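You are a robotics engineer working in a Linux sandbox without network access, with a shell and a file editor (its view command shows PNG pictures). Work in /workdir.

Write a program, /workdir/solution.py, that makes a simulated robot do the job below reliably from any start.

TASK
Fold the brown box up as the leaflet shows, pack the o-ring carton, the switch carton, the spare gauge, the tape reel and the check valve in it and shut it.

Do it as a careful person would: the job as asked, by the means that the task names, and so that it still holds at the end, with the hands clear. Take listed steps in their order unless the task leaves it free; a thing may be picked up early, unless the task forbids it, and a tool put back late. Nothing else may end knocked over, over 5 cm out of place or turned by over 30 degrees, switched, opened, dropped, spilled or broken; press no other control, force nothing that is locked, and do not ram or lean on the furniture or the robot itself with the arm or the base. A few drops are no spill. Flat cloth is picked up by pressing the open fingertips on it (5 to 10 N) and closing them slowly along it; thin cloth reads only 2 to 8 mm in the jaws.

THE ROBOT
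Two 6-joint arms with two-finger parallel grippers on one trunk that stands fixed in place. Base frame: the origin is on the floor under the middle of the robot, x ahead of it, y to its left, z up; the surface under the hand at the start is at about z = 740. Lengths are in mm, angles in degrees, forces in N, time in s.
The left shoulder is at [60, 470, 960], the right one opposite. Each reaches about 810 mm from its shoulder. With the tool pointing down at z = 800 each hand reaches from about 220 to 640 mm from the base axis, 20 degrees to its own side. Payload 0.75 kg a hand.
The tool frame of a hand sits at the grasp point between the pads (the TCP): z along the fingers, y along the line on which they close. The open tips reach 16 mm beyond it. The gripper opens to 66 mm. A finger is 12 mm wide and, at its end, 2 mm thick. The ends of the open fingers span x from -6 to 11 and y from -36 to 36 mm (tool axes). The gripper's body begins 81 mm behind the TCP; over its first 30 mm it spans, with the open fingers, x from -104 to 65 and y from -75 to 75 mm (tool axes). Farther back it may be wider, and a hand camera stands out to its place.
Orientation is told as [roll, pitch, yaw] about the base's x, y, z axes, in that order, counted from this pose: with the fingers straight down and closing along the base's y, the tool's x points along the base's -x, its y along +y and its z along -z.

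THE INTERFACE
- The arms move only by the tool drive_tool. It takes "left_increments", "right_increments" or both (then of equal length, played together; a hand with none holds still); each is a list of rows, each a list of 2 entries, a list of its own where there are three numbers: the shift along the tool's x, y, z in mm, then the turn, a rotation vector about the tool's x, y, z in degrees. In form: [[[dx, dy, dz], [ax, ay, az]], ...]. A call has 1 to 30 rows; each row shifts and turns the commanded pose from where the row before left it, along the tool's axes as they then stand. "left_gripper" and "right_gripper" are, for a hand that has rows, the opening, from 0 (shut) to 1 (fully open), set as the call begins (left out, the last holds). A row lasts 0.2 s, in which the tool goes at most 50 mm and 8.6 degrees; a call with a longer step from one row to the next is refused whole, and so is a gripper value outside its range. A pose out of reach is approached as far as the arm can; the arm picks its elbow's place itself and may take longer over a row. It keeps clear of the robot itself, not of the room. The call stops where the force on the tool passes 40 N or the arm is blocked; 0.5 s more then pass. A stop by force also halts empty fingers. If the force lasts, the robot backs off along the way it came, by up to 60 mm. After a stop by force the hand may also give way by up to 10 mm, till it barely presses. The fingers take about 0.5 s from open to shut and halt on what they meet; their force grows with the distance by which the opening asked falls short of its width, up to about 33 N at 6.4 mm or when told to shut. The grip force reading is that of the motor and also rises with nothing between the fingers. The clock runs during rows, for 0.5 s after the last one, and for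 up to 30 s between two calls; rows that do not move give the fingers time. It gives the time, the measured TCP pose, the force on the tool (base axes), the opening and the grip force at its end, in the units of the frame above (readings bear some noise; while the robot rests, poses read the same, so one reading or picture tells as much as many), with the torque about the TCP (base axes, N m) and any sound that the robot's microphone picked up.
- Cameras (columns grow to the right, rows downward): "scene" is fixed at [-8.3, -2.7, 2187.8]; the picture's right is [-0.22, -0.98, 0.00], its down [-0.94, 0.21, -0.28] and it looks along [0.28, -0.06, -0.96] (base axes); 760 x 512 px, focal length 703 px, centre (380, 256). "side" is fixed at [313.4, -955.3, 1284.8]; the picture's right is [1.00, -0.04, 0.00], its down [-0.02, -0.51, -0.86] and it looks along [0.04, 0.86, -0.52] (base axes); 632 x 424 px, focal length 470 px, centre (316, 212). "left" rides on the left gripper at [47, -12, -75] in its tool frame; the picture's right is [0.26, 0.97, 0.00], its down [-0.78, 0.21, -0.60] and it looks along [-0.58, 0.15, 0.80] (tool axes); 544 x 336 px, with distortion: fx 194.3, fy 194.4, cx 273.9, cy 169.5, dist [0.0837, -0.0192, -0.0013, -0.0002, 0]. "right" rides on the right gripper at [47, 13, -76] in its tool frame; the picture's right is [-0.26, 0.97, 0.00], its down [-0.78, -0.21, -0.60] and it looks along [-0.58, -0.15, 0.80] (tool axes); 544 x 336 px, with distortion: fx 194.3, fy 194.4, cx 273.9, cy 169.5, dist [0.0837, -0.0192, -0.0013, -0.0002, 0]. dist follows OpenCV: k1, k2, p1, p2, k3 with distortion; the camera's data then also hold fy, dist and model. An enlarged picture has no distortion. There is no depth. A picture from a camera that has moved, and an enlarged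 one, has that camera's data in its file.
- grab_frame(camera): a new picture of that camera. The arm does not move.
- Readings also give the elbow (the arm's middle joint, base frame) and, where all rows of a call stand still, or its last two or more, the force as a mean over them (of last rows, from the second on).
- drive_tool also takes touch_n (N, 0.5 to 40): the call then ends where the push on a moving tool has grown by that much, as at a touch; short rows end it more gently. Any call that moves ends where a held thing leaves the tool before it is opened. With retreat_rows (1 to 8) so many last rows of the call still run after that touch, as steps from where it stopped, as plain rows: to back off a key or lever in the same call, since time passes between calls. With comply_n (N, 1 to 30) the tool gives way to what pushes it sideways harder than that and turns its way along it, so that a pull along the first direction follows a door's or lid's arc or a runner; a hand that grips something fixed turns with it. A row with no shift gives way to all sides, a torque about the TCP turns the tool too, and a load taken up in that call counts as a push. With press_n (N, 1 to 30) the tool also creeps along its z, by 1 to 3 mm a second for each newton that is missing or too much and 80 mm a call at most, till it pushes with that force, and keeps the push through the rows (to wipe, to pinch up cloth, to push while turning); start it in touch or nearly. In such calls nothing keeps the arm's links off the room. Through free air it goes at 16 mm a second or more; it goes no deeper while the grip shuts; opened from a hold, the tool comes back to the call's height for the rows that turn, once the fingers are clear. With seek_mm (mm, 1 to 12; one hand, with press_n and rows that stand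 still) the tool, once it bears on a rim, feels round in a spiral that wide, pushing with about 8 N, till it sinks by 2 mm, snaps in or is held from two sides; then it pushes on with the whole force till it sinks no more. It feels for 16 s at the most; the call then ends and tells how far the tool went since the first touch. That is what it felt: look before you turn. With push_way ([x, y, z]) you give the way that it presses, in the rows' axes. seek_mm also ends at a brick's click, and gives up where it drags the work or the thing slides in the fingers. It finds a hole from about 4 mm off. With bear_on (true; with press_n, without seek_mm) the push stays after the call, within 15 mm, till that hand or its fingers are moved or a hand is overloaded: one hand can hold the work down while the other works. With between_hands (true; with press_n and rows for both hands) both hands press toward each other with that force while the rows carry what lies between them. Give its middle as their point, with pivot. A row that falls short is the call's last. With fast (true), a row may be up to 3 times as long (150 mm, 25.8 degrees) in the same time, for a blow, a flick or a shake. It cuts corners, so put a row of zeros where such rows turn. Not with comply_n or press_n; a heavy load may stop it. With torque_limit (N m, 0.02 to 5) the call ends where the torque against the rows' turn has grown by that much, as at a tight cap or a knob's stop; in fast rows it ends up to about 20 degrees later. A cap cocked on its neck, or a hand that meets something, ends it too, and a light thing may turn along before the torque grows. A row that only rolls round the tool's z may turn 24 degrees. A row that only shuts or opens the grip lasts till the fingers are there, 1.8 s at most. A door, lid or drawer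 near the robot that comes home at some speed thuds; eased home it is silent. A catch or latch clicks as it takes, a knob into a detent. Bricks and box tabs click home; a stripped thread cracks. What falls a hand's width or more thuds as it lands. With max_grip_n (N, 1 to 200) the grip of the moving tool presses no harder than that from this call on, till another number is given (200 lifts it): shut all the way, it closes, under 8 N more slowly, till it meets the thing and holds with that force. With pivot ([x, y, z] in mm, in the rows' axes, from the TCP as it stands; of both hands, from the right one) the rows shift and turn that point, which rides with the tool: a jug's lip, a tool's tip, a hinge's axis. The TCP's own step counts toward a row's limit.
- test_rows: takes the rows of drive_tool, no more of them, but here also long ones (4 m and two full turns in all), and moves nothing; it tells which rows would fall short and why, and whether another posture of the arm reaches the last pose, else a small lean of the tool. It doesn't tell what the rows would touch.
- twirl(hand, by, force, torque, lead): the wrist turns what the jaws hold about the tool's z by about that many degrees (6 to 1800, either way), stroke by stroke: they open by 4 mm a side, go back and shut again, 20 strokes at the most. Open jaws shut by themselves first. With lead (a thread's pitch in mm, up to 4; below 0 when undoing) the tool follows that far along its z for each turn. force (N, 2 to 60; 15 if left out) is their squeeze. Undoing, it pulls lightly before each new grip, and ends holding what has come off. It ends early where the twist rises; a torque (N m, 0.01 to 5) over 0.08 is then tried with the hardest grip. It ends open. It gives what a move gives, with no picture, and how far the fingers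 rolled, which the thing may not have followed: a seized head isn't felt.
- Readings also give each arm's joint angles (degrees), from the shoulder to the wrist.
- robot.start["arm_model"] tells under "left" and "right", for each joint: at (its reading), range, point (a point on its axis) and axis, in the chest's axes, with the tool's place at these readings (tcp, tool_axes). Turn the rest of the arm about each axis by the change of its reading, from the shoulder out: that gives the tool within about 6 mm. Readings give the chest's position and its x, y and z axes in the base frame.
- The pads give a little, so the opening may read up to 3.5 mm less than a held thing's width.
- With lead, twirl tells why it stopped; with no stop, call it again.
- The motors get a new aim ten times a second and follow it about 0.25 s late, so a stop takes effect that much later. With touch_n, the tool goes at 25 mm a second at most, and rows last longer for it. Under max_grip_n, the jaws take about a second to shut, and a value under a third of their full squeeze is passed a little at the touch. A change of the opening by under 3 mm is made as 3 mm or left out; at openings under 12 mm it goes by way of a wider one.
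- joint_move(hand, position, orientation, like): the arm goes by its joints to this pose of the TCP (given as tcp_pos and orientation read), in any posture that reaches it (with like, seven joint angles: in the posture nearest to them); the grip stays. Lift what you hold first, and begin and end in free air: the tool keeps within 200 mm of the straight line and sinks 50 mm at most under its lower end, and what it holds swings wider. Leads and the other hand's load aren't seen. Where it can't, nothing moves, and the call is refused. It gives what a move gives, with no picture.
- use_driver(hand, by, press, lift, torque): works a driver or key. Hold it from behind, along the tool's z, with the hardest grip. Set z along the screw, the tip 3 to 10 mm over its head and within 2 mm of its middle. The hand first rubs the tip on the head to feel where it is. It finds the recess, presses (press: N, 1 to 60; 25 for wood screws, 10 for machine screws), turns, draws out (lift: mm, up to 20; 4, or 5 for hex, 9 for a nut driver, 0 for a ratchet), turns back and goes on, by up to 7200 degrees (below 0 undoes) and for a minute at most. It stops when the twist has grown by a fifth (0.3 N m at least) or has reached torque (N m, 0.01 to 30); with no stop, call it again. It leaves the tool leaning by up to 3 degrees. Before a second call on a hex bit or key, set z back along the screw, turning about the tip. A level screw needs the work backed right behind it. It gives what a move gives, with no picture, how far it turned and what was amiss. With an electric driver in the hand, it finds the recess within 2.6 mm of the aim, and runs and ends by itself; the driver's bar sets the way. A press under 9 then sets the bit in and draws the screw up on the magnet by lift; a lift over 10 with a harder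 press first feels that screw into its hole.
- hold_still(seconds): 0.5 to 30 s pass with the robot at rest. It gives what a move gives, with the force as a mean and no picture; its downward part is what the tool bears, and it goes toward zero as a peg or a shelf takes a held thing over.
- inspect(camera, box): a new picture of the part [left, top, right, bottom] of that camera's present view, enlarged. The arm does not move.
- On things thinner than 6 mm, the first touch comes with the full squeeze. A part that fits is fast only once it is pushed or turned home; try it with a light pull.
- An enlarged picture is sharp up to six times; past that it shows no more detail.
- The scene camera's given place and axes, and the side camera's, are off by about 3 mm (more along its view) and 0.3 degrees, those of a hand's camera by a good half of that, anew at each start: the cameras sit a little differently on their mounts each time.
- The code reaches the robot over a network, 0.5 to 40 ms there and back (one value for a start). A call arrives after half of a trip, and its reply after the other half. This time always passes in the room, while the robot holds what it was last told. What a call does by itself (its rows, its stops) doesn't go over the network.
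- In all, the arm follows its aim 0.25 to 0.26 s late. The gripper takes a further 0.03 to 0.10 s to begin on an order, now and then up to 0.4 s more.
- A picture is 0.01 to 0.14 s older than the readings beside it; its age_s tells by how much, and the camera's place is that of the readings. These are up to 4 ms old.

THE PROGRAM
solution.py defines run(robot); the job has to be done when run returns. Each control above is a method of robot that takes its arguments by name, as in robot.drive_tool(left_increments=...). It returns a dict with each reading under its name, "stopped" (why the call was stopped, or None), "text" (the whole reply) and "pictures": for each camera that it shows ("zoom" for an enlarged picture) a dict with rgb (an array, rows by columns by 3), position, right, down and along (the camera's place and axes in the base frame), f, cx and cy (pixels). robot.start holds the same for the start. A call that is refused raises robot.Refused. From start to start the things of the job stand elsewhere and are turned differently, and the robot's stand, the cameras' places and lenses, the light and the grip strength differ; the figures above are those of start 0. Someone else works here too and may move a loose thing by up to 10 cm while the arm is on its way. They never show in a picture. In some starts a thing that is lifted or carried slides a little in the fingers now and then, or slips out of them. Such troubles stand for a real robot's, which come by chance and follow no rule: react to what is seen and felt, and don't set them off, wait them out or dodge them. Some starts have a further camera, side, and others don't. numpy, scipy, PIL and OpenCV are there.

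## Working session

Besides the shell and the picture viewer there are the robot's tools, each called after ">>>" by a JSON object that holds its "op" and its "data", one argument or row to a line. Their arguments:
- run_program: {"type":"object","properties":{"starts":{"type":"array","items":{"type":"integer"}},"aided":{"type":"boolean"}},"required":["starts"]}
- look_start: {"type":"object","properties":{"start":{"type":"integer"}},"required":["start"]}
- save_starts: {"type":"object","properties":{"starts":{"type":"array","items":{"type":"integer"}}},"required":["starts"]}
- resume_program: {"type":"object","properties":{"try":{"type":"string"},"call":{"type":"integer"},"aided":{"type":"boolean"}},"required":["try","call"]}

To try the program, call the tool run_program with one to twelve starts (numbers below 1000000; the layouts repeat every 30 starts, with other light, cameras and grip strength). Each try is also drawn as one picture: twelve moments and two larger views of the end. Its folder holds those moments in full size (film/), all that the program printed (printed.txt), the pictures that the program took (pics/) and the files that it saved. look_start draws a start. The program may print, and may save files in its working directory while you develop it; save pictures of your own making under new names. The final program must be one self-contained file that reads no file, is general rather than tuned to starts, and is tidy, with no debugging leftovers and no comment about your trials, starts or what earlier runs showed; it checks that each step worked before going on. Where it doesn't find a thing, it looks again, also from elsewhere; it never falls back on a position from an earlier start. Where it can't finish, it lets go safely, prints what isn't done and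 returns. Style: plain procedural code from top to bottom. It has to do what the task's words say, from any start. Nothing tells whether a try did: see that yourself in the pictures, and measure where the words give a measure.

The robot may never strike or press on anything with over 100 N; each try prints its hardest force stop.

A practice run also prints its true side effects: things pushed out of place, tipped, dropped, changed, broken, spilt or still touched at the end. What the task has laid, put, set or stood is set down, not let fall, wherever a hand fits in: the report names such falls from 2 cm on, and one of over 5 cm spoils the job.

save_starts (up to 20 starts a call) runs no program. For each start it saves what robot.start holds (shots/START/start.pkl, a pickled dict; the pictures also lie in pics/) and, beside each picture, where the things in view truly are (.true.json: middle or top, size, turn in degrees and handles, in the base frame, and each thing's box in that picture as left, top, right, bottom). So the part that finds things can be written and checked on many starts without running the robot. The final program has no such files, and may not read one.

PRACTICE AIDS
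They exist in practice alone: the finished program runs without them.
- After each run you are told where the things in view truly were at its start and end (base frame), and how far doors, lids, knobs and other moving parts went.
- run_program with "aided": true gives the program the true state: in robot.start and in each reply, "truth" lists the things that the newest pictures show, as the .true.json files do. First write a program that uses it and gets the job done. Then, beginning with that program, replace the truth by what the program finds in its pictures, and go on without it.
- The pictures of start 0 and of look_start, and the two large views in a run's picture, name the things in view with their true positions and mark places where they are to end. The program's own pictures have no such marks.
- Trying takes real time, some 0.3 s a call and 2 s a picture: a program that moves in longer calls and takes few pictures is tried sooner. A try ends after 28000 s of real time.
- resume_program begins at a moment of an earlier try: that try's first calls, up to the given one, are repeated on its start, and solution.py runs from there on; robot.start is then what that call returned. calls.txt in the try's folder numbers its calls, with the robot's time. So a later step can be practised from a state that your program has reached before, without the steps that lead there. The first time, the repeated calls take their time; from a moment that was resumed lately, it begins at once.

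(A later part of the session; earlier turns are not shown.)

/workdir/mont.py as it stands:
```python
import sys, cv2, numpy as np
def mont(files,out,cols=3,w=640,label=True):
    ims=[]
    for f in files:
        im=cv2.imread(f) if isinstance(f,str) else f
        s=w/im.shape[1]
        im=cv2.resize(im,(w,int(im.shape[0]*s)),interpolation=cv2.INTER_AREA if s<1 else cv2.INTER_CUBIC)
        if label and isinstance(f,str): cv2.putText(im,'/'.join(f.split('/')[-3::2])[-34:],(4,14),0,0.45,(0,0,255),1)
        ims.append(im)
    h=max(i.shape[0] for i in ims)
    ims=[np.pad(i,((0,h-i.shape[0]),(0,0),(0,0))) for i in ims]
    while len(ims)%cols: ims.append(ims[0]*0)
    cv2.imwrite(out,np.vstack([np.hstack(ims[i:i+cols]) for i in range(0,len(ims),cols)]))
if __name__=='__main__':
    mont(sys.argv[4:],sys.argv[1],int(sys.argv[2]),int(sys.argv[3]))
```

View /workdir/v/a.png

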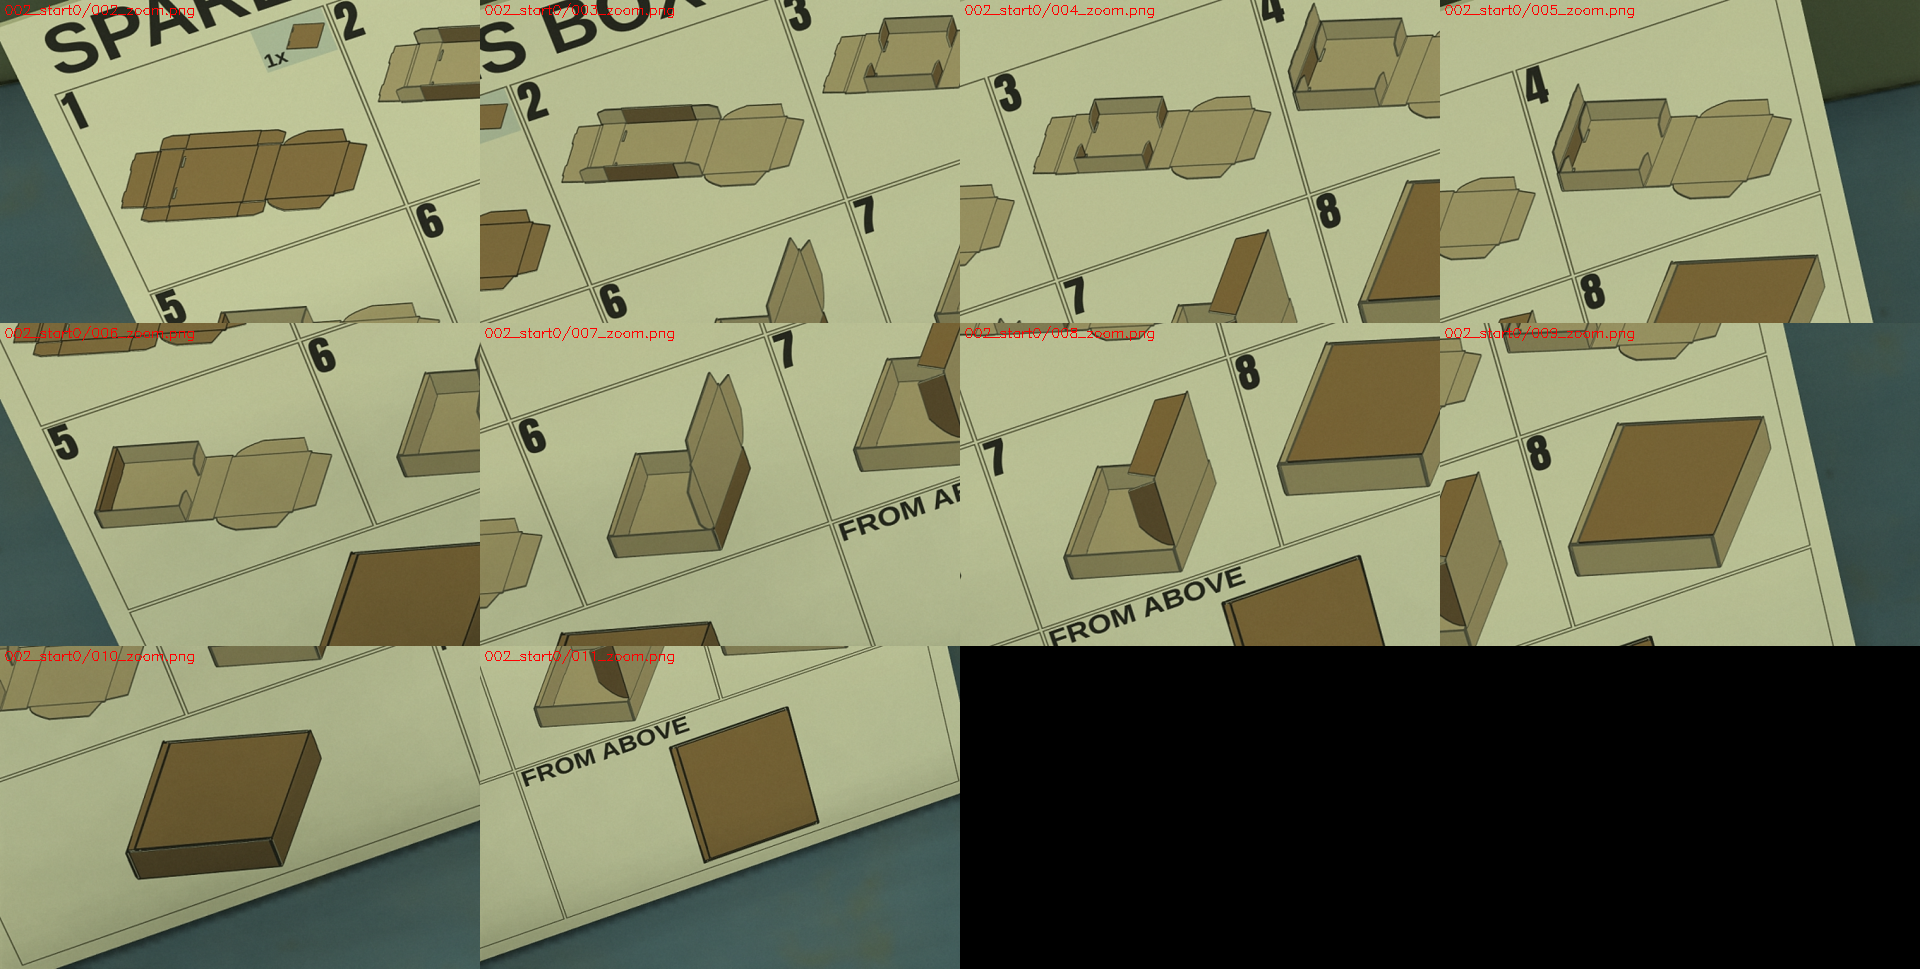

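```bash
cd /workdir; python3 mont.py v/a.png 4 500 $(for i in $(seq 0 19); do echo shots/$i/pics/000_scene.png; done); python3 - <<'E'
import json,pickle,os
for i in range(20):
    th={}
    for c in ['scene','left','right','side']:
        p=f'shots/{i}/pics/000_{c}.true.json'
        if os.path.exists(p):
            for t in json.load(open(p))['things']: th[t['name']]=t
    s=pickle.load(open(f'shots/{i}/start.pkl','rb'))
    b=th['brown box']
    print(i,b['centre'],b['size'],b['yaw'],list(s['pictures']),s['pictures']['scene']['position'],s['chest position'] if 'chest position' in s else None)
    print('    ',[(n[:6],t['centre'][:2],t['yaw'],t['size']) for n,t in th.items() if not n.startswith('brown')])
print(s.keys())
E
```

```text
0 [333.0, 23.0, 741.0] [203.0, 173.0, 3.0] -176.0 ['scene', 'right', 'left', 'side'] [  -8.3   -2.7 2187.8] [0.0, 0.1, 960.1]
     [('o-ring', [360.0, 293.0], -36.0, [60.0, 40.0, 20.0]), ('switch', [650.0, -234.0], 8.0, [65.0, 30.0, 20.0]), ('spare ', [391.0, -499.0], -63.0, [42.0, 57.0, 22.0]), ('tape r', [291.0, 381.0], -154.0, [52.0, 52.0, 17.0]), ('check ', [244.0, -366.0], -82.0, [68.0, 24.0, 20.0])]
1 [456.0, 88.0, 741.0] [203.0, 173.0, 3.0] -177.0 ['scene', 'right', 'left', 'side'] [  11.3  147.3 2170.9] [0.1, 0.1, 960.0]
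     [('o-ring', [403.0, 338.0], -61.0, [60.0, 40.0, 20.0]), ('switch', [512.0, -358.0], -110.0, [65.0, 30.0, 20.0]), ('spare ', [427.0, -325.0], 41.0, [42.0, 57.0, 22.0]), ('tape r', [641.0, 404.0], -18.0, [52.0, 52.0, 17.0]), ('check ', [335.0, -287.0], -39.0, [68.0, 24.0, 20.0])]
2 [423.0, 66.0, 741.0] [203.0, 173.0, 3.0] 145.0 ['scene', 'right', 'left', 'side'] [ 7.0000e-01 -2.7700e+01  1.7666e+03] [0.2, 0.2, 960.0]
     [('o-ring', [528.0, 314.0], 22.0, [60.0, 40.0, 20.0]), ('switch', [309.0, -334.0], -34.0, [65.0, 30.0, 20.0]), ('spare ', [353.0, -452.0], -48.0, [42.0, 57.0, 22.0]), ('tape r', [339.0, 315.0], -119.0, [52.0, 52.0, 17.0]), ('check ', [398.0, -341.0], 8.0, [68.0, 24.0, 20.0])]
3 [438.0, 29.0, 741.0] [203.0, 173.0, 3.0] 164.0 ['scene', 'right', 'left', 'side'] [ 555.   -47.9 2186.5] [-0.0, 0.0, 960.0]
     [('o-ring', [306.0, 309.0], -158.0, [60.0, 40.0, 20.0]), ('switch', [652.0, -272.0], -115.0, [65.0, 30.0, 20.0]), ('spare ', [365.0, -387.0], 84.0, [42.0, 57.0, 22.0]), ('tape r', [466.0, 343.0], 149.0, [52.0, 52.0, 17.0]), ('check ', [530.0, -437.0], 14.0, [68.0, 24.0, 20.0])]
4 [456.0, -91.0, 741.0] [203.0, 173.0, 3.0] 13.0 ['scene', 'right', 'left', 'side'] [ 400.4  -83.5 1874.2] [-0.1, -0.0, 959.9]
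     [('o-ring', [393.0, 314.0], 174.0, [60.0, 40.0, 20.0]), ('switch', [631.0, -283.0], -103.0, [65.0, 30.0, 20.0]), ('spare ', [431.0, -486.0], -89.0, [42.0, 57.0, 22.0]), ('tape r', [401.0, 428.0], -18.0, [52.0, 52.0, 17.0]), ('check ', [556.0, -348.0], 71.0, [68.0, 24.0, 20.0])]
5 [423.0, -63.0, 741.0] [203.0, 173.0, 3.0] -19.0 ['scene', 'right', 'left', 'side'] [  68.6  -24.6 1871. ] [-0.0, 0.1, 960.0]
     [('o-ring', [353.0, 339.0], 172.0, [60.0, 40.0, 20.0]), ('switch', [357.0, -520.0], 43.0, [65.0, 30.0, 20.0]), ('spare ', [403.0, -343.0], 48.0, [42.0, 57.0, 22.0]), ('tape r', [445.0, 494.0], -100.0, [52.0, 52.0, 17.0]), ('check ', [541.0, -499.0], 151.0, [68.0, 24.0, 20.0])]
6 [478.0, 175.0, 741.0] [203.0, 173.0, 3.0] 162.0 ['scene', 'right', 'left', 'side'] [ 282.7  426.3 1780.7] [0.1, 0.1, 959.9]
     [('o-ring', [478.0, 546.0], 173.0, [60.0, 40.0, 20.0]), ('switch', [387.0, -246.0], 1.0, [65.0, 30.0, 20.0]), ('spare ', [619.0, -233.0], 85.0, [42.0, 57.0, 22.0]), ('tape r', [406.0, 445.0], 146.0, [52.0, 52.0, 17.0]), ('check ', [468.0, -281.0], -45.0, [68.0, 24.0, 20.0])]
7 [440.0, -68.0, 741.0] [203.0, 173.0, 3.0] -3.0 ['scene', 'right', 'left', 'side'] [  40.    38.1 1836.6] [-0.1, 0.2, 960.0]
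     [('o-ring', [449.0, 460.0], -163.0, [60.0, 40.0, 20.0]), ('switch', [427.0, -452.0], -115.0, [65.0, 30.0, 20.0]), ('spare ', [295.0, -337.0], 46.0, [42.0, 57.0, 22.0]), ('tape r', [330.0, 330.0], 68.0, [52.0, 52.0, 17.0]), ('check ', [662.0, -264.0], 117.0, [68.0, 24.0, 20.0])]
8 [410.0, 28.0, 741.0] [203.0, 173.0, 3.0] -167.0 ['scene', 'right', 'left', 'side'] [  27.7  -95.7 2207.1] [-0.1, 0.2, 960.0]
     [('o-ring', [480.0, 500.0], -36.0, [60.0, 40.0, 20.0]), ('switch', [404.0, -388.0], -22.0, [65.0, 30.0, 20.0]), ('spare ', [311.0, -356.0], -140.0, [42.0, 57.0, 22.0]), ('tape r', [558.0, 318.0], -5.0, [52.0, 52.0, 17.0]), ('check ', [713.0, -228.0], 176.0, [68.0, 24.0, 20.0])]
9 [455.0, 93.0, 741.0] [203.0, 173.0, 3.0] -174.0 ['scene', 'right', 'left', 'side'] [ 156.8 -182.9 1803.1] [0.0, 0.1, 959.9]
     [('o-ring', [475.0, 353.0], 171.0, [60.0, 40.0, 20.0]), ('switch', [387.0, -437.0], -147.0, [65.0, 30.0, 20.0]), ('spare ', [469.0, -393.0], -13.0, [42.0, 57.0, 22.0]), ('tape r', [580.0, 349.0], 136.0, [52.0, 52.0, 17.0]), ('check ', [364.0, -351.0], 31.0, [68.0, 24.0, 20.0])]
10 [409.0, 97.0, 741.0] [203.0, 173.0, 3.0] 158.0 ['scene', 'right', 'left', 'side'] [ 226.   237.4 1824.4] [-0.1, 0.1, 960.0]
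     [('o-ring', [422.0, 409.0], 166.0, [60.0, 40.0, 20.0]), ('switch', [339.0, -378.0], 143.0, [65.0, 30.0, 20.0]), ('spare ', [522.0, -504.0], 81.0, [42.0, 57.0, 22.0]), ('tape r', [548.0, 375.0], 102.0, [52.0, 52.0, 17.0]), ('check ', [592.0, -276.0], 27.0, [68.0, 24.0, 20.0])]
11 [451.0, 29.0, 741.0] [203.0, 173.0, 3.0] 180.0 ['scene', 'right', 'left', 'side'] [ 578.    61.2 1853.9] [-0.0, 0.1, 960.1]
     [('o-ring', [356.0, 317.0], 5.0, [60.0, 40.0, 20.0]), ('switch', [476.0, -413.0], 175.0, [65.0, 30.0, 20.0]), ('spare ', [365.0, -374.0], -156.0, [42.0, 57.0, 22.0]), ('tape r', [500.0, 465.0], 98.0, [52.0, 52.0, 17.0]), ('check ', [576.0, -376.0], -162.0, [68.0, 24.0, 20.0])]
12 [495.0, 30.0, 741.0] [203.0, 173.0, 3.0] 170.0 ['scene', 'right', 'left', 'side'] [ 256.5 -194.4 1811.8] [0.0, -0.1, 960.1]
     [('o-ring', [350.0, 401.0], 172.0, [60.0, 40.0, 20.0]), ('switch', [598.0, -351.0], -37.0, [65.0, 30.0, 20.0]), ('spare ', [474.0, -434.0], -38.0, [42.0, 57.0, 22.0]), ('tape r', [613.0, 315.0], 31.0, [52.0, 52.0, 17.0]), ('check ', [344.0, -350.0], -15.0, [68.0, 24.0, 20.0])]
13 [369.0, 112.0, 741.0] [203.0, 173.0, 3.0] 176.0 ['scene', 'right', 'left', 'side'] [ 201.7   79.  1866.1] [0.1, -0.2, 960.1]
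     [('o-ring', [516.0, 391.0], 110.0, [60.0, 40.0, 20.0]), ('switch', [407.0, -316.0], -80.0, [65.0, 30.0, 20.0]), ('spare ', [224.0, -210.0], 139.0, [42.0, 57.0, 22.0]), ('tape r', [424.0, 425.0], 162.0, [52.0, 52.0, 17.0]), ('check ', [380.0, -427.0], 49.0, [68.0, 24.0, 20.0])]
14 [425.0, 56.0, 741.0] [203.0, 173.0, 3.0] -167.0 ['scene', 'right', 'left', 'side'] [  53.  -420.3 2154.1] [0.1, 0.0, 960.0]
     [('o-ring', [334.0, 381.0], 83.0, [60.0, 40.0, 20.0]), ('switch', [413.0, -352.0], 163.0, [65.0, 30.0, 20.0]), ('spare ', [401.0, -489.0], 113.0, [42.0, 57.0, 22.0]), ('tape r', [522.0, 297.0], -85.0, [52.0, 52.0, 17.0]), ('check ', [643.0, -396.0], 115.0, [68.0, 24.0, 20.0])]
15 [436.0, 50.0, 741.0] [203.0, 173.0, 3.0] -164.0 ['scene', 'right', 'left', 'side'] [ 125.5 -400.9 2148. ] [0.2, -0.0, 960.1]
     [('o-ring', [418.0, 339.0], -26.0, [60.0, 40.0, 20.0]), ('switch', [499.0, -368.0], -102.0, [65.0, 30.0, 20.0]), ('spare ', [678.0, -350.0], 139.0, [42.0, 57.0, 22.0]), ('tape r', [594.0, 458.0], 134.0, [52.0, 52.0, 17.0]), ('check ', [396.0, -369.0], -95.0, [68.0, 24.0, 20.0])]
16 [432.0, 35.0, 741.0] [203.0, 173.0, 3.0] -172.0 ['scene', 'right', 'left', 'side'] [ 496.9 -251.3 2161.3] [0.1, 0.1, 960.0]
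     [('o-ring', [339.0, 341.0], 13.0, [60.0, 40.0, 20.0]), ('switch', [340.0, -332.0], 62.0, [65.0, 30.0, 20.0]), ('spare ', [685.0, -246.0], -37.0, [42.0, 57.0, 22.0]), ('tape r', [454.0, 391.0], -179.0, [52.0, 52.0, 17.0]), ('check ', [429.0, -425.0], 33.0, [68.0, 24.0, 20.0])]
17 [480.0, 164.0, 741.0] [203.0, 173.0, 3.0] 179.0 ['scene', 'right', 'left', 'side'] [ 504.7 -127.5 1881.6] [0.1, -0.1, 960.0]
     [('o-ring', [484.0, 454.0], -102.0, [60.0, 40.0, 20.0]), ('switch', [330.0, -224.0], 94.0, [65.0, 30.0, 20.0]), ('spare ', [416.0, -424.0], 128.0, [42.0, 57.0, 22.0]), ('tape r', [566.0, 473.0], -101.0, [52.0, 52.0, 17.0]), ('check ', [666.0, -177.0], -5.0, [68.0, 24.0, 20.0])]
18 [385.0, 21.0, 741.0] [203.0, 173.0, 3.0] -160.0 ['scene', 'right', 'left', 'side'] [  96.8 -107.4 1776.9] [0.1, -0.1, 960.0]
     [('o-ring', [392.0, 438.0], -21.0, [60.0, 40.0, 20.0]), ('switch', [293.0, -360.0], -111.0, [65.0, 30.0, 20.0]), ('spare ', [458.0, -373.0], 125.0, [42.0, 57.0, 22.0]), ('tape r', [360.0, 308.0], 153.0, [52.0, 52.0, 17.0]), ('check ', [633.0, -291.0], 135.0, [68.0, 24.0, 20.0])]
19 [397.0, 45.0, 741.0] [203.0, 173.0, 3.0] 150.0 ['scene', 'right', 'left', 'side'] [  89.1 -282.6 2142.7] [0.0, -0.1, 960.1]
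     [('o-ring', [300.0, 287.0], 127.0, [60.0, 40.0, 20.0]), ('switch', [441.0, -430.0], 69.0, [65.0, 30.0, 20.0]), ('spare ', [561.0, -368.0], -111.0, [42.0, 57.0, 22.0]), ('tape r', [439.0, 315.0], -9.0, [52.0, 52.0, 17.0]), ('check ', [291.0, -377.0], -168.0, [68.0, 24.0, 20.0])]
dict_keys(['stopped', 'text', 'time_s', 'left_tcp_pos', 'left_orientation', 'left_contact_force', 'left_moment', 'left_gripper_width', 'left_grasp_force', 'left_joint angles', 'left_elbow', 'right_tcp_pos', 'right_orientation', 'right_contact_force', 'right_moment', 'right_gripper_width', 'right_grasp_force', 'right_joint angles', 'right_elbow', 'chest position', 'chest axes', 'pictures', 'arm_model'])
```

View /workdir/v/a.png

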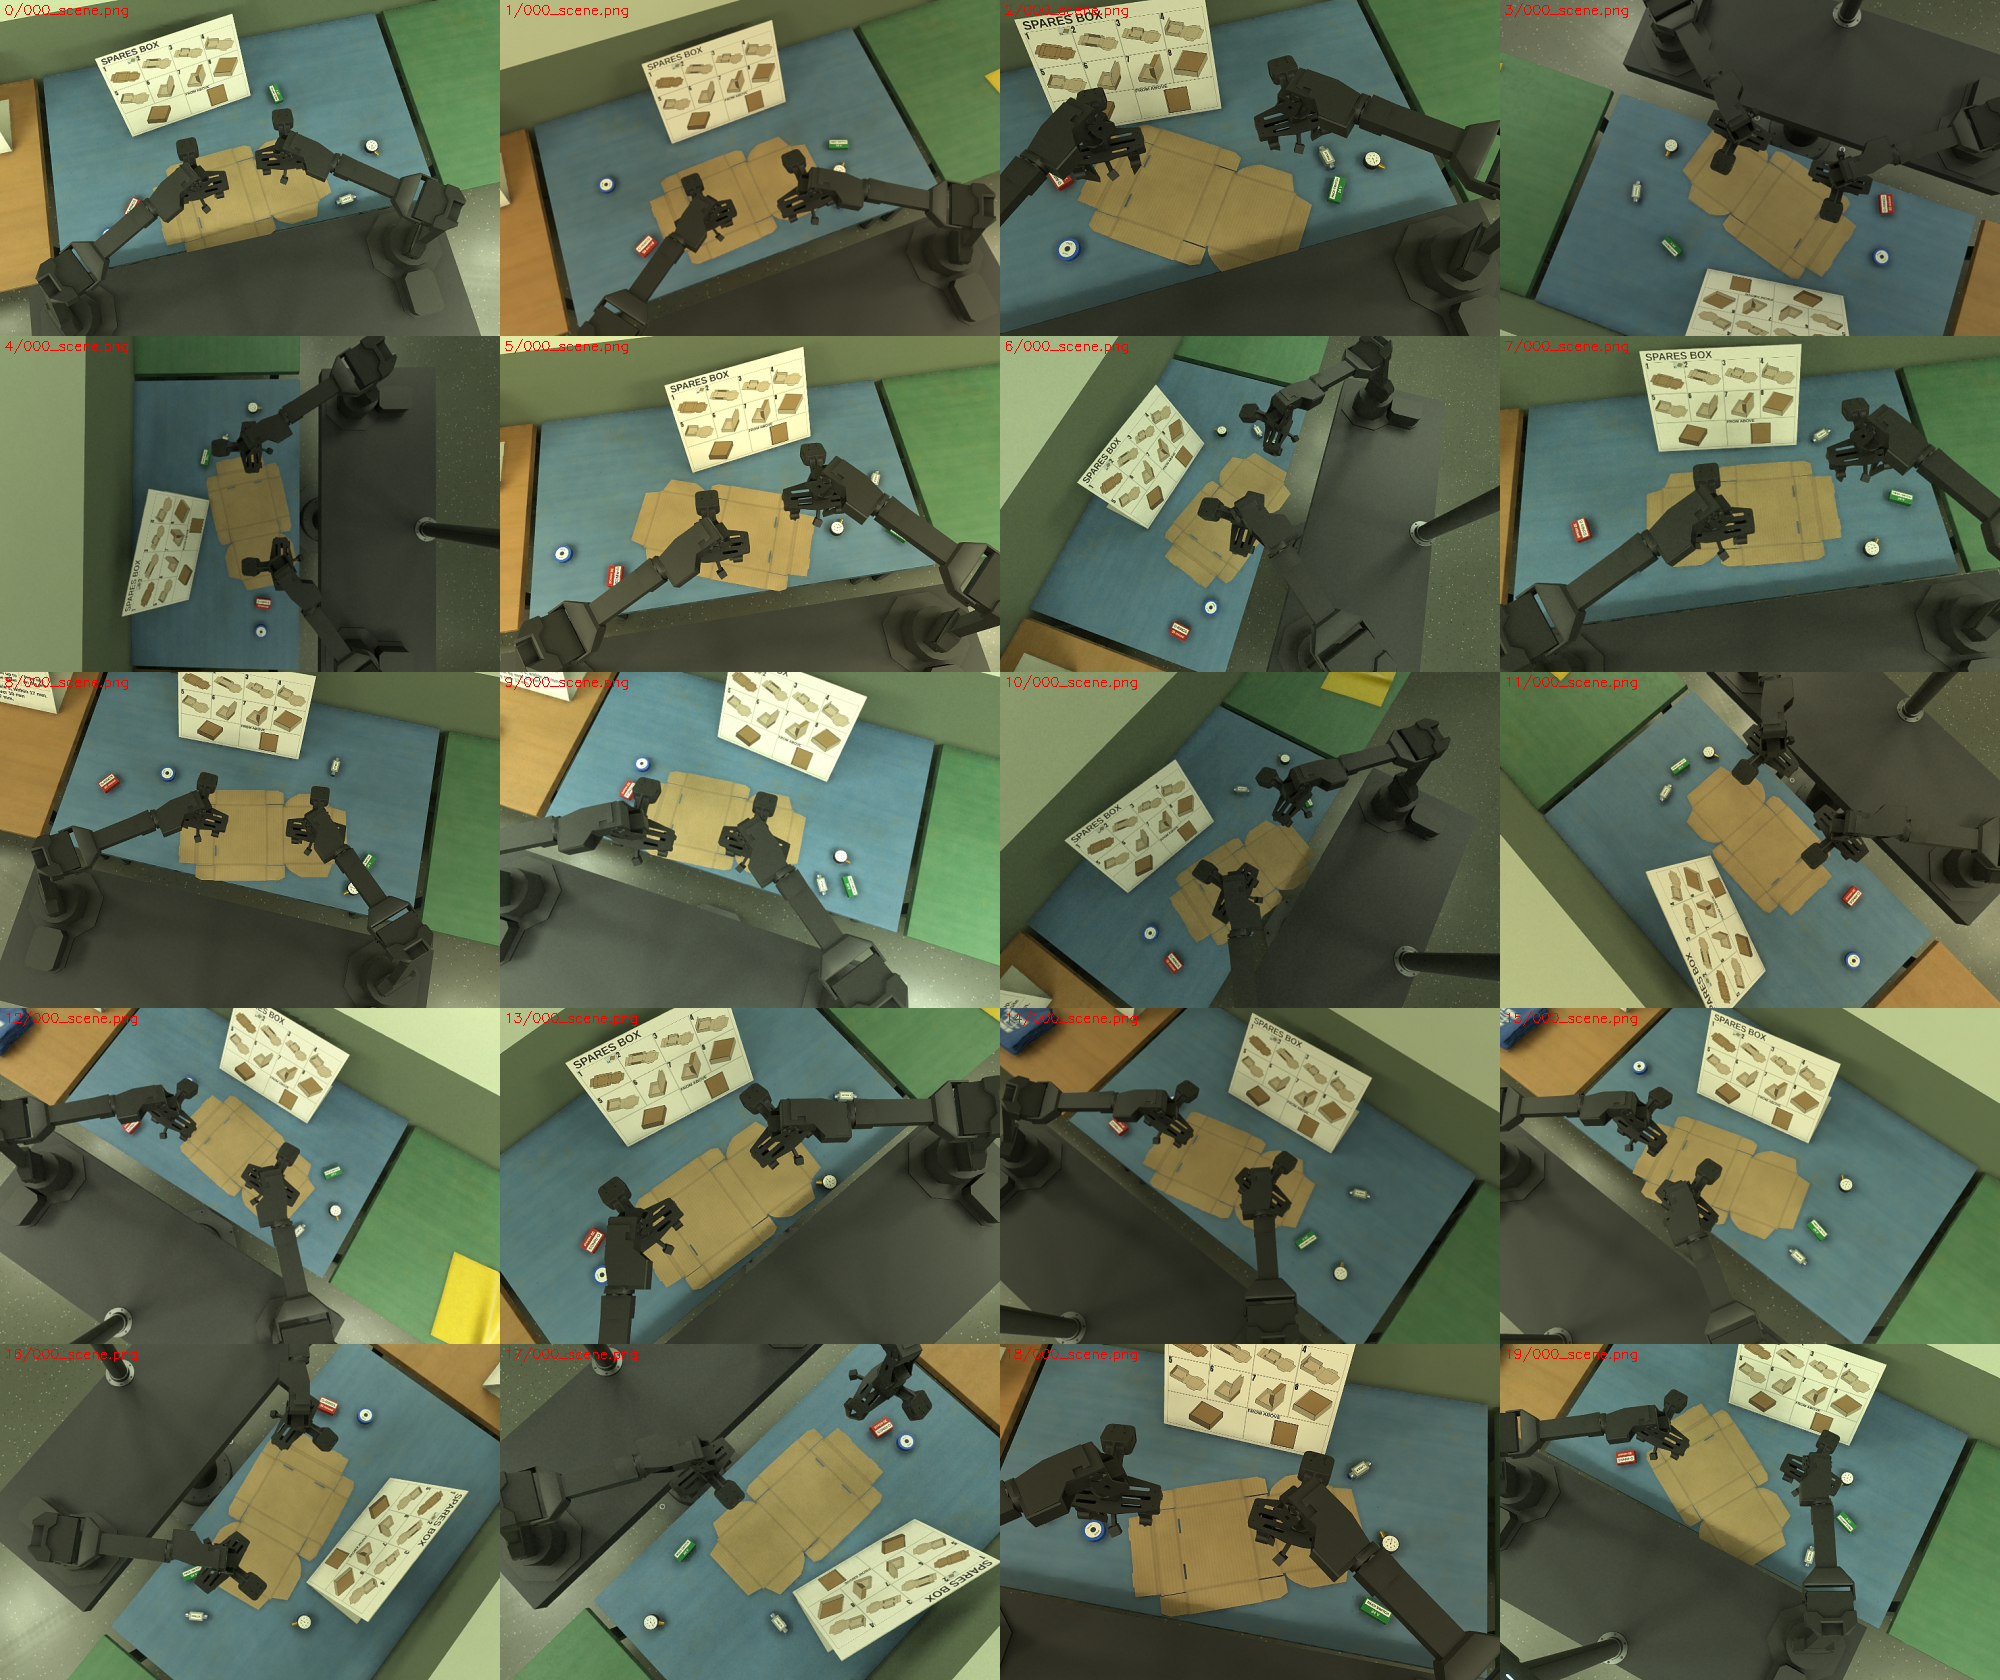

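```bash
cd /workdir; python3 -c "import mujoco" ; which gcc g++ cc; pip list 2>/dev/null | head -30
cat > lib.py <<'E'
import numpy as np, cv2, pickle
from scipy.spatial.transform import Rotation as Rot
R0=np.diag([-1.,1.,-1.])
def rpy2R(o): return Rot.from_euler('xyz',o,degrees=True).as_matrix()@R0
def R2rpy(R): return Rot.from_matrix(R@R0).as_euler('xyz',degrees=True)
def pose(r,h): return np.array(r[h+'_tcp_pos'],float), rpy2R(r[h+'_orientation'])
def rows_to(p,R,p2,R2,n):
    rv=Rot.from_matrix(R.T@R2).as_rotvec()/n
    dR=Rot.from_rotvec(rv).as_matrix(); out=[]
    for i in range(n):
        out.append([(R.T@(p2-p)/n).tolist(),np.degrees(rv).tolist()]); R=R@dR
    return out
E
cat > solution.py <<'E'
exec(open('/workdir/lib.py').read())
def run(robot):
    r=robot.start
    pl,Rl=pose(r,'left'); pr,Rr=pose(r,'right')
    r=robot.drive_tool(left_increments=rows_to(pl,Rl,np.array([330,620,1050.]),rpy2R([0,0,0]),20),right_increments=rows_to(pr,Rr,np.array([330,-620,1050.]),rpy2R([0,0,0]),20))
    print(r['text']); print(r.keys(), r['pictures'].keys())
    r=robot.grab_frame(camera='scene')
    print(r['text'])
    for t in r['truth']: print({k:v for k,v in t.items() if k!='box'})
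    pickle.dump(r,open('r.pkl','wb'))
    r=robot.drive_tool(left_increments=[[[0,0,0],[0,0,0]]]*3)
    print(r['text'])
    r=robot.drive_tool(left_increments=[[[0,0,0],[0,0,0]]]*3)
    print(r['text'])
    r=robot.inspect(camera='scene',box=[170,130,590,410])
    pickle.dump(r,open('z.pkl','wb'))
    print(robot.test_rows(left_increments=[[[-400,0,200],[0,0,0]]]))
    r=robot.grab_frame(camera='side')
E
```

```text
which: no gcc in (/usr/local/sbin:/usr/local/bin:/usr/sbin:/usr/bin:/sbin:/bin)
which: no g++ in (/usr/local/sbin:/usr/local/bin:/usr/sbin:/usr/bin:/sbin:/bin)
which: no cc in (/usr/local/sbin:/usr/local/bin:/usr/sbin:/usr/bin:/sbin:/bin)
```

>>> {"op": "run_program", "data": {
  "starts": [7],
  "aided": true
}}

```text
start 7: the program ran to its end; ended at 7 s after 7 calls; force stops 0; side effects: none; picture: runs/003_start7/film.png
truly, at the start (base frame, mm): brown box middle [440.0, -68.0, 741.0], turned -3.0 degrees; o-ring carton middle [449.0, 460.0, 750.0], turned -163.0 degrees; brown box inside top [440.0, -66.0, 743.0], turned -3.0 degrees; switch carton middle [427.0, -452.0, 750.0], turned -115.0 degrees; spare gauge middle [295.0, -337.0, 751.0], turned 46.0 degrees; tape reel middle [330.0, 330.0, 748.0], turned 68.0 degrees; check valve middle [662.0, -264.0, 750.0], turned 117.0 degrees; brown box inner wall middle [432.0, -240.0, 741.0], turned to -0.0 degrees (shut 90.0, open 0.0); brown box wall top middle [433.0, -211.0, 741.0], turned to -0.0 degrees (shut 90.0, open 0.0); brown box front wall middle [435.0, -181.0, 741.0], turned to -0.0 degrees (shut 90.0, open 0.0); brown box left front ear middle [307.0, -174.0, 741.0], turned to -0.0 degrees (shut 90.0, open 0.0); brown box left back ear middle [318.0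, 51.0, 741.0], turned to 0.0 degrees (shut 90.0, open 0.0); brown box left lid wing middle [334.0, 163.0, 741.0], turned to 0.0 degrees (shut 90.0, open 0.0); brown box right front ear middle [563.0, -187.0, 741.0], turned to -0.0 degrees (shut 90.0, open 0.0); brown box left side middle [312.0, -61.0, 741.0], turned to 0.0 degrees (shut 90.0, open 0.0); brown box back wall middle [446.0, 45.0, 741.0], turned to -0.0 degrees (shut 90.0, open 0.0)
truly, at the end (base frame, mm): brown box middle [440.0, -68.0, 741.0], turned -3.0 degrees; o-ring carton middle [449.0, 460.0, 750.0], turned -163.0 degrees; brown box inside top [440.0, -66.0, 743.0], turned -3.0 degrees; switch carton middle [427.0, -452.0, 750.0], turned -115.0 degrees; spare gauge middle [295.0, -337.0, 751.0], turned 46.0 degrees; tape reel middle [330.0, 330.0, 748.0], turned 68.0 degrees; check valve middle [662.0, -264.0, 750.0], turned 117.0 degrees
truly, parts that move: brown box inner wall turns from 90 (shut) to 0 (open) degrees: -0 at the start, -0 to -0 on the way, -0 at the end; brown box wall top turns from 90 (shut) to 0 (open) degrees: -0 at the start, -0 to -0 on the way, -0 at the end; brown box front wall turns from 90 (shut) to 0 (open) degrees: -0 at the start, -0 to -0 on the way, -0 at the end; brown box left front ear turns from 90 (shut) to 0 (open) degrees: -0 at the start, -0 to -0 on the way, -0 at the end; brown box left back ear turns from 90 (shut) to 0 (open) degrees: 0 at the start, 0 to 0 on the way, 0 at the end; brown box left lid wing turns from 90 (shut) to 0 (open) degrees: 0 at the start, 0 to 0 on the way, 0 at the end; brown box right front ear turns from 90 (shut) to 0 (open) degrees: -0 at the start, -0 to -0 on the way, -0 at the end; brown box left side turns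 from 90 (shut) to 0 (open) degrees: 0 at the start, 0 to 0 on the way, 0 at the end
.21, -0.94]
right_moment: [-0.01, 0.07, -0.02]
right_gripper_width: 66.0
right_grasp_force: 0.1
right_joint angles: [-29.7, -9.5, 0.0, 103.2, 1.1, 86.9, -29.9]
right_elbow: [67.8, -473.7, 1266.0]
left joints allow a turn about the tool's z of: [140.0, -200.0]
chest position: [-0.1, 0.2, 960.0]
chest axes: [[1.0, 0.0, 0.0], [0.0, 1.0, 0.0], [0.0, 0.0, 1.0]]
time_s: 6.9
left_tcp_pos: [329.9, 617.8, 1043.1]
left_orientation: [-1.7, 0.3, 0.0]
left_contact_force: [-1.6, -1.6, -1.1]
left_mean force: [-1.93, -1.79, -1.27]
left_moment: [0.04, 0.01, 0.01]
left_gripper_width: 66.0
left_grasp_force: 0.0
left_joint angles: [-29.6, -8.9, 0.0, 103.3, 1.3, 86.8, -29.6]
left_elbow: [71.0, 475.9, 1266.1]
right_tcp_pos: [328.3, -618.7, 1046.8]
right_orientation: [1.2, -0.1, 0.1]
right_contact_force: [-0.9, 1.5, -0.5]
right_mean force: [-1.15, 1.48, -0.57]
right_moment: [0.0, 0.06, -0.03]
right_gripper_width: 66.0
right_grasp_force: 0.0
right_joint angles: [-29.7, -9.5, 0.0, 103.2, 1.1, 86.9, -29.9]
right_elbow: [68.0, -475.1, 1265.9]
left joints allow a turn about the tool's z of: [140.0, -200.0]
chest position: [-0.1, 0.2, 960.0]
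chest axes: [[1.0, 0.0, 0.0], [0.0, 1.0, 0.0], [0.0, 0.0, 1.0]]
{'stopped': None, 'text': 'left hand would fall short: row 1 (row 1: the arm is stretched; short by 113.0 mm and 0.0 degrees; no clear posture reaches the last pose from here)', 'left hand would fall short': 'row 1 (row 1: the arm is stretched; short by 113.0 mm and 0.0 degrees; no clear posture reaches the last pose from here)', 'truth': [{'name': 'brown box', 'centre': [440.0, -68.0, 741.0], 'size': [203.0, 173.0, 3.0], 'yaw': -3.0, 'tilt': 0, 'foot_top_z': [740.0, 743.0]}, {'name': 'o-ring carton', 'centre': [449.0, 460.0, 750.0], 'size': [60.0, 40.0, 20.0], 'yaw': -163.0, 'tilt': 0, 'foot_top_z': [740.0, 760.0]}, {'name': 'brown box inside', 'top': [440.0, -66.0, 743.0], 'size': [176.0, 136.0], 'yaw': -3.0}, {'name': 'switch carton', 'centre': [427.0, -452.0, 750.0], 'size': [65.0, 30.0, 20.0], 'yaw': -115.0, 'tilt': 0, 'foot_top_z': [740.0, 760.0]}, {'name': 'spare gauge', 'centre': [295.0, -337.0, 751.0], 'size': [42.0, 57.0, 22.0], 'yaw': 46.0, 'tilt': 0, 'foot_top_z': [740.0, 762.0]}, {'name': 'tape reel', 'centre': [330.0, 330.0, 748.0], 'size': [52.0, 52.0, 17.0], 'yaw': 68.0, 'tilt': 0, 'foot_top_z': [740.0, 757.0]}, {'name': 'check valve', 'centre': [662.0, -264.0, 750.0], 'size': [68.0, 24.0, 20.0], 'yaw': 117.0, 'tilt': 0, 'foot_top_z': [740.0, 760.0]}], 'pictures': {}}
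```

```bash
cd /workdir; head -c 5500 runs/003_start7/printed.txt; ls runs/003_start7 runs/003_start7/pics runs/003_start7/film
```

```text
time_s: 4.6
left_tcp_pos: [329.0, 617.6, 1042.8]
left_orientation: [-1.6, 0.4, 0.1]
left_contact_force: [-1.5, -1.5, -1.1]
left_moment: [0.02, 0.0, 0.05]
left_gripper_width: 66.0
left_grasp_force: 0.0
left_joint angles: [-29.5, -9.0, 0.0, 103.5, 1.2, 86.7, -29.6]
left_elbow: [70.0, 476.1, 1266.1]
right_tcp_pos: [327.8, -618.2, 1046.6]
right_orientation: [1.1, 0.2, 0.2]
right_contact_force: [-1.0, 2.0, -0.9]
right_moment: [-0.03, -0.02, -0.05]
right_gripper_width: 66.0
right_grasp_force: 0.0
right_joint angles: [-29.5, -9.5, 0.0, 103.2, 0.8, 87.0, -29.8]
right_elbow: [67.8, -473.7, 1266.0]
left joints allow a turn about the tool's z of: [140.0, -200.0]
right joints allow a turn about the tool's z of: [200.0, -140.0]
chest position: [-0.1, 0.2, 960.0]
chest axes: [[1.0, 0.0, 0.0], [0.0, 1.0, 0.0], [0.0, 0.0, 1.0]]
dict_keys(['stopped', 'text', 'time_s', 'left_tcp_pos', 'left_orientation', 'left_contact_force', 'left_moment', 'left_gripper_width', 'left_grasp_force', 'left_joint angles', 'left_elbow', 'right_tcp_pos', 'right_orientation', 'right_contact_force', 'right_moment', 'right_gripper_width', 'right_grasp_force', 'right_joint angles', 'right_elbow', "left joints allow a turn about the tool's z of", "right joints allow a turn about the tool's z of", 'chest position', 'chest axes', 'truth', 'pictures']) dict_keys([])
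taken
{'name': 'brown box', 'centre': [440.0, -68.0, 741.0], 'size': [203.0, 173.0, 3.0], 'yaw': -3.0, 'tilt': 0, 'foot_top_z': [740.0, 743.0]}
{'name': 'o-ring carton', 'centre': [449.0, 460.0, 750.0], 'size': [60.0, 40.0, 20.0], 'yaw': -163.0, 'tilt': 0, 'foot_top_z': [740.0, 760.0]}
{'name': 'brown box inside', 'top': [440.0, -66.0, 743.0], 'size': [176.0, 136.0], 'yaw': -3.0}
{'name': 'switch carton', 'centre': [427.0, -452.0, 750.0], 'size': [65.0, 30.0, 20.0], 'yaw': -115.0, 'tilt': 0, 'foot_top_z': [740.0, 760.0]}
{'name': 'spare gauge', 'centre': [295.0, -337.0, 751.0], 'size': [42.0, 57.0, 22.0], 'yaw': 46.0, 'tilt': 0, 'foot_top_z': [740.0, 762.0]}
{'name': 'tape reel', 'centre': [330.0, 330.0, 748.0], 'size': [52.0, 52.0, 17.0], 'yaw': 68.0, 'tilt': 0, 'foot_top_z': [740.0, 757.0]}
{'name': 'check valve', 'centre': [662.0, -264.0, 750.0], 'size': [68.0, 24.0, 20.0], 'yaw': 117.0, 'tilt': 0, 'foot_top_z': [740.0, 760.0]}
time_s: 5.8
left_tcp_pos: [329.8, 617.7, 1043.0]
left_orientation: [-1.7, 0.4, 0.0]
left_contact_force: [-2.3, -1.5, -1.5]
left_mean force: [-2.11, -1.84, -1.45]
left_moment: [0.07, -0.05, 0.01]
left_gripper_width: 66.0
left_grasp_force: 0.2
left_joint angles: [-29.5, -8.9, 0.0, 103.3, 1.3, 86.8, -29.6]
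left_elbow: [71.0, 475.9, 1266.1]
right_tcp_pos: [328.2, -618.6, 1046.7]
right_orientation: [1.2, -0.1, 0.1]
right_contact_force: [-0.4, 1.7, -1.7]
right_mean force: [-1.44, 1.21, -0.94]
right_moment: [-0.01, 0.07, -0.02]
right_gripper_width: 66.0
right_grasp_force: 0.1
right_joint angles: [-29.7, -9.5, 0.0, 103.2, 1.1, 86.9, -29.9]
right_elbow: [67.8, -473.7, 1266.0]
left joints allow a turn about the tool's z of: [140.0, -200.0]
chest position: [-0.1, 0.2, 960.0]
chest axes: [[1.0, 0.0, 0.0], [0.0, 1.0, 0.0], [0.0, 0.0, 1.0]]
time_s: 6.9
left_tcp_pos: [329.9, 617.8, 1043.1]
left_orientation: [-1.7, 0.3, 0.0]
left_contact_force: [-1.6, -1.6, -1.1]
left_mean force: [-1.93, -1.79, -1.27]
left_moment: [0.04, 0.01, 0.01]
left_gripper_width: 66.0
left_grasp_force: 0.0
left_joint angles: [-29.6, -8.9, 0.0, 103.3, 1.3, 86.8, -29.6]
left_elbow: [71.0, 475.9, 1266.1]
right_tcp_pos: [328.3, -618.7, 1046.8]
right_orientation: [1.2, -0.1, 0.1]
right_contact_force: [-0.9, 1.5, -0.5]
right_mean force: [-1.15, 1.48, -0.57]
right_moment: [0.0, 0.06, -0.03]
right_gripper_width: 66.0
right_grasp_force: 0.0
right_joint angles: [-29.7, -9.5, 0.0, 103.2, 1.1, 86.9, -29.9]
right_elbow: [68.0, -475.1, 1265.9]
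left joints allow a turn about the tool's z of: [140.0, -200.0]
chest position: [-0.1, 0.2, 960.0]
chest axes: [[1.0, 0.0, 0.0], [0.0, 1.0, 0.0], [0.0, 0.0, 1.0]]
{'stopped': None, 'text': 'left hand would fall short: row 1 (row 1: the arm is stretched; short by 113.0 mm and 0.0 degrees; no clear posture reaches the last pose from here)', 'left hand would fall short': 'row 1 (row 1: the arm is stretched; short by 113.0 mm and 0.0 degrees; no clear posture reaches the last pose from here)', 'truth': [{'name': 'brown box', 'centre': [440.0, -68.0, 741.0], 'size': [203.0, 173.0, 3.0], 'yaw': -3.0, 'tilt': 0, 'foot_top_z': [740.0, 743.0]}, {'name': 'o-ring carton', 'centre': [449.0, 460.0, 750.0], 'size': [60.0, 40.0, 20.0], 'yaw': -163.0, 'tilt': 0, 'foot_top_z': [740.0, 760.0]}, {'name': 'brown box inside', 'top': [440.0, -66.0, 743.0], 'size': [176.0, 136.0], 'yaw': -3.0}, {'name': 'switch carton', 'centre': [427.0, -452.0, 750.0], 'size': [65.0, 30.0, 20.0], 'yaw': -115.0, 'tilt': 0, 'foot_top_z': [740.0, 760.0]}, {'name': 'spare gauge', 'centre': [295.0, -337.0, 751.0], 'size': [42.0, 57.0, 22.0], 'yaw': 46.0, 'tilt': 0, 'foot_top_z': [740.0, 762.0]}, {'name': 'tape reel', 'centre': [330.0, 330.0, 748.0], 'size': [52.0, 52.0, 17.0], 'yaw': 68.0, 'tilt': 0, 'foot_top_z': [740.0, 757.0]}, {'name': 'check valve', 'centre': [662.0, -264.0, 750.0], 'size': [68.0, 24.0, 20.0], 'yaw': 117.0, 'tilt': 0, 'foot_top_z': [740.0, 760.0]}], 'pictures': {}}
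runs/003_start7:
calls.txt
film
film.png
pics
printed.txt
r.pkl
solution.py
z.pkl

runs/003_start7/film:
00_0s.png
01_0s.png
02_0s.png
03_5s.png
04_5s.png
05_5s.png
06_5s.png
07_5s.png
08_5s.png
09_7s.png
10_7s.png
11_7s.png

runs/003_start7/pics:
000_left.json
000_left.png
000_right.json
000_right.png
000_scene.json
000_scene.png
000_side.json
000_side.png
002_scene.json
002_scene.png
005_zoom.json
005_zoom.png
007_side.json
007_side.png
```

View /workdir/runs/003_start7/film.png

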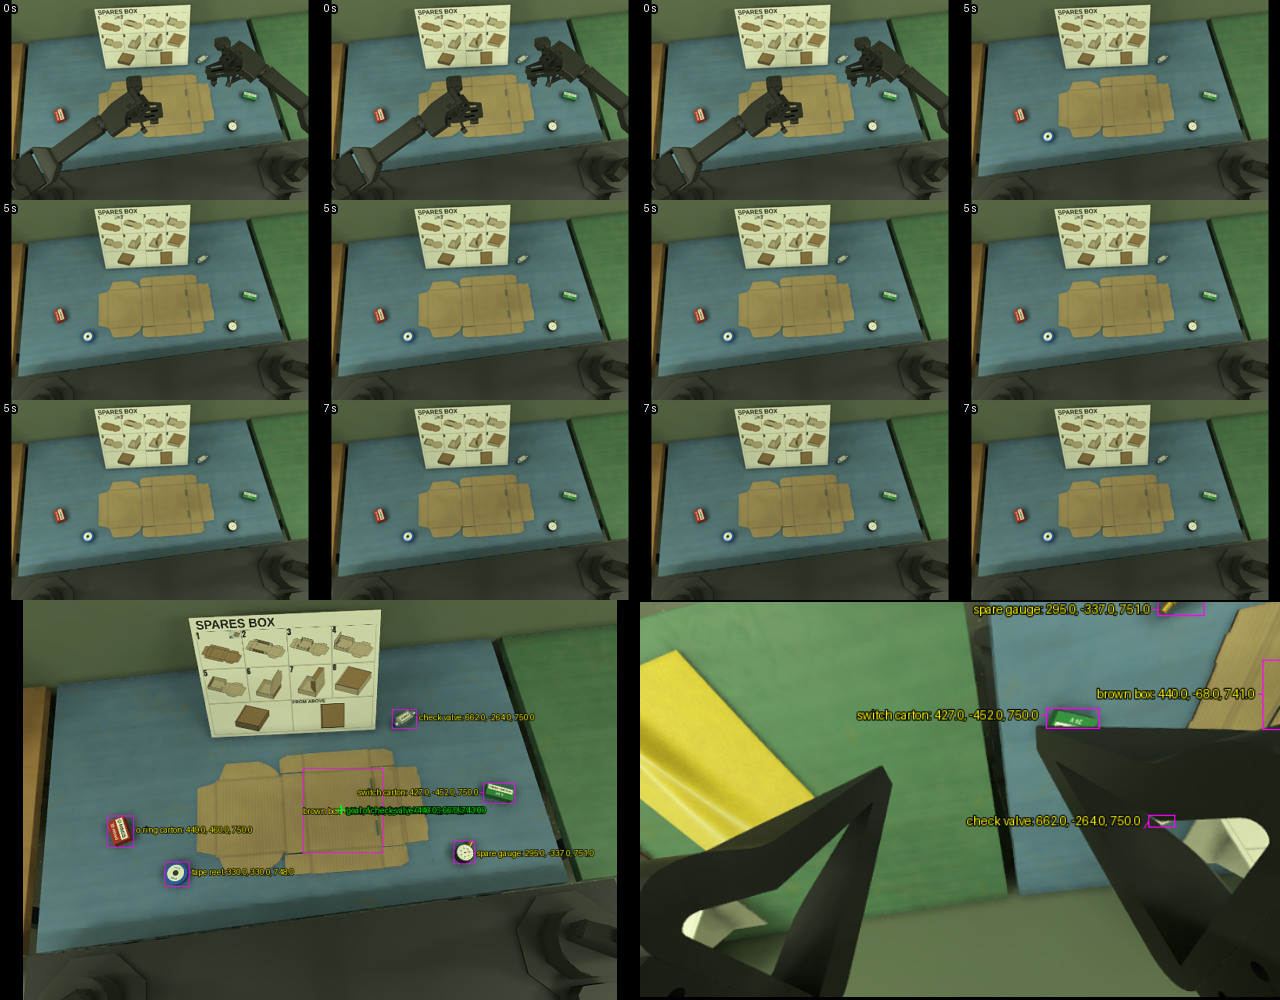

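```bash
cd /workdir; cat > solution.py <<'E'
exec(open('/workdir/lib.py').read())
def run(robot):
    r=robot.start
    pl,Rl=pose(r,'left'); pr,Rr=pose(r,'right')
    r=robot.drive_tool(left_increments=rows_to(pl,Rl,np.array([330,620,1050.]),rpy2R([0,0,0]),20),right_increments=rows_to(pr,Rr,np.array([330,-620,1050.]),rpy2R([0,0,0]),20))
    r=robot.grab_frame(camera='scene'); pic=r['pictures']['scene']
    b=[t for t in r['truth'] if t['name']=='brown box'][0]
    a=np.radians(b['yaw']); ex=np.array([np.cos(a),np.sin(a),0]); ey=np.array([-np.sin(a),np.cos(a),0])
    out=[]
    for y in (-150,-20,120,260):
      for x in (-80,80):
        P=np.array(b['centre'])+x*ex+y*ey-pic['position']
        u=pic['cx']+pic['f']*(P@pic['right'])/(P@pic['along']); v=pic['cy']+pic['f']*(P@pic['down'])/(P@pic['along'])
        out.append(robot.inspect(camera='scene',box=[int(u-105),int(v-71),int(u+105),int(v+71)])['pictures']['zoom'])
    pickle.dump((b,pic,out),open('z.pkl','wb'))
E
```

```text
(no output)
```

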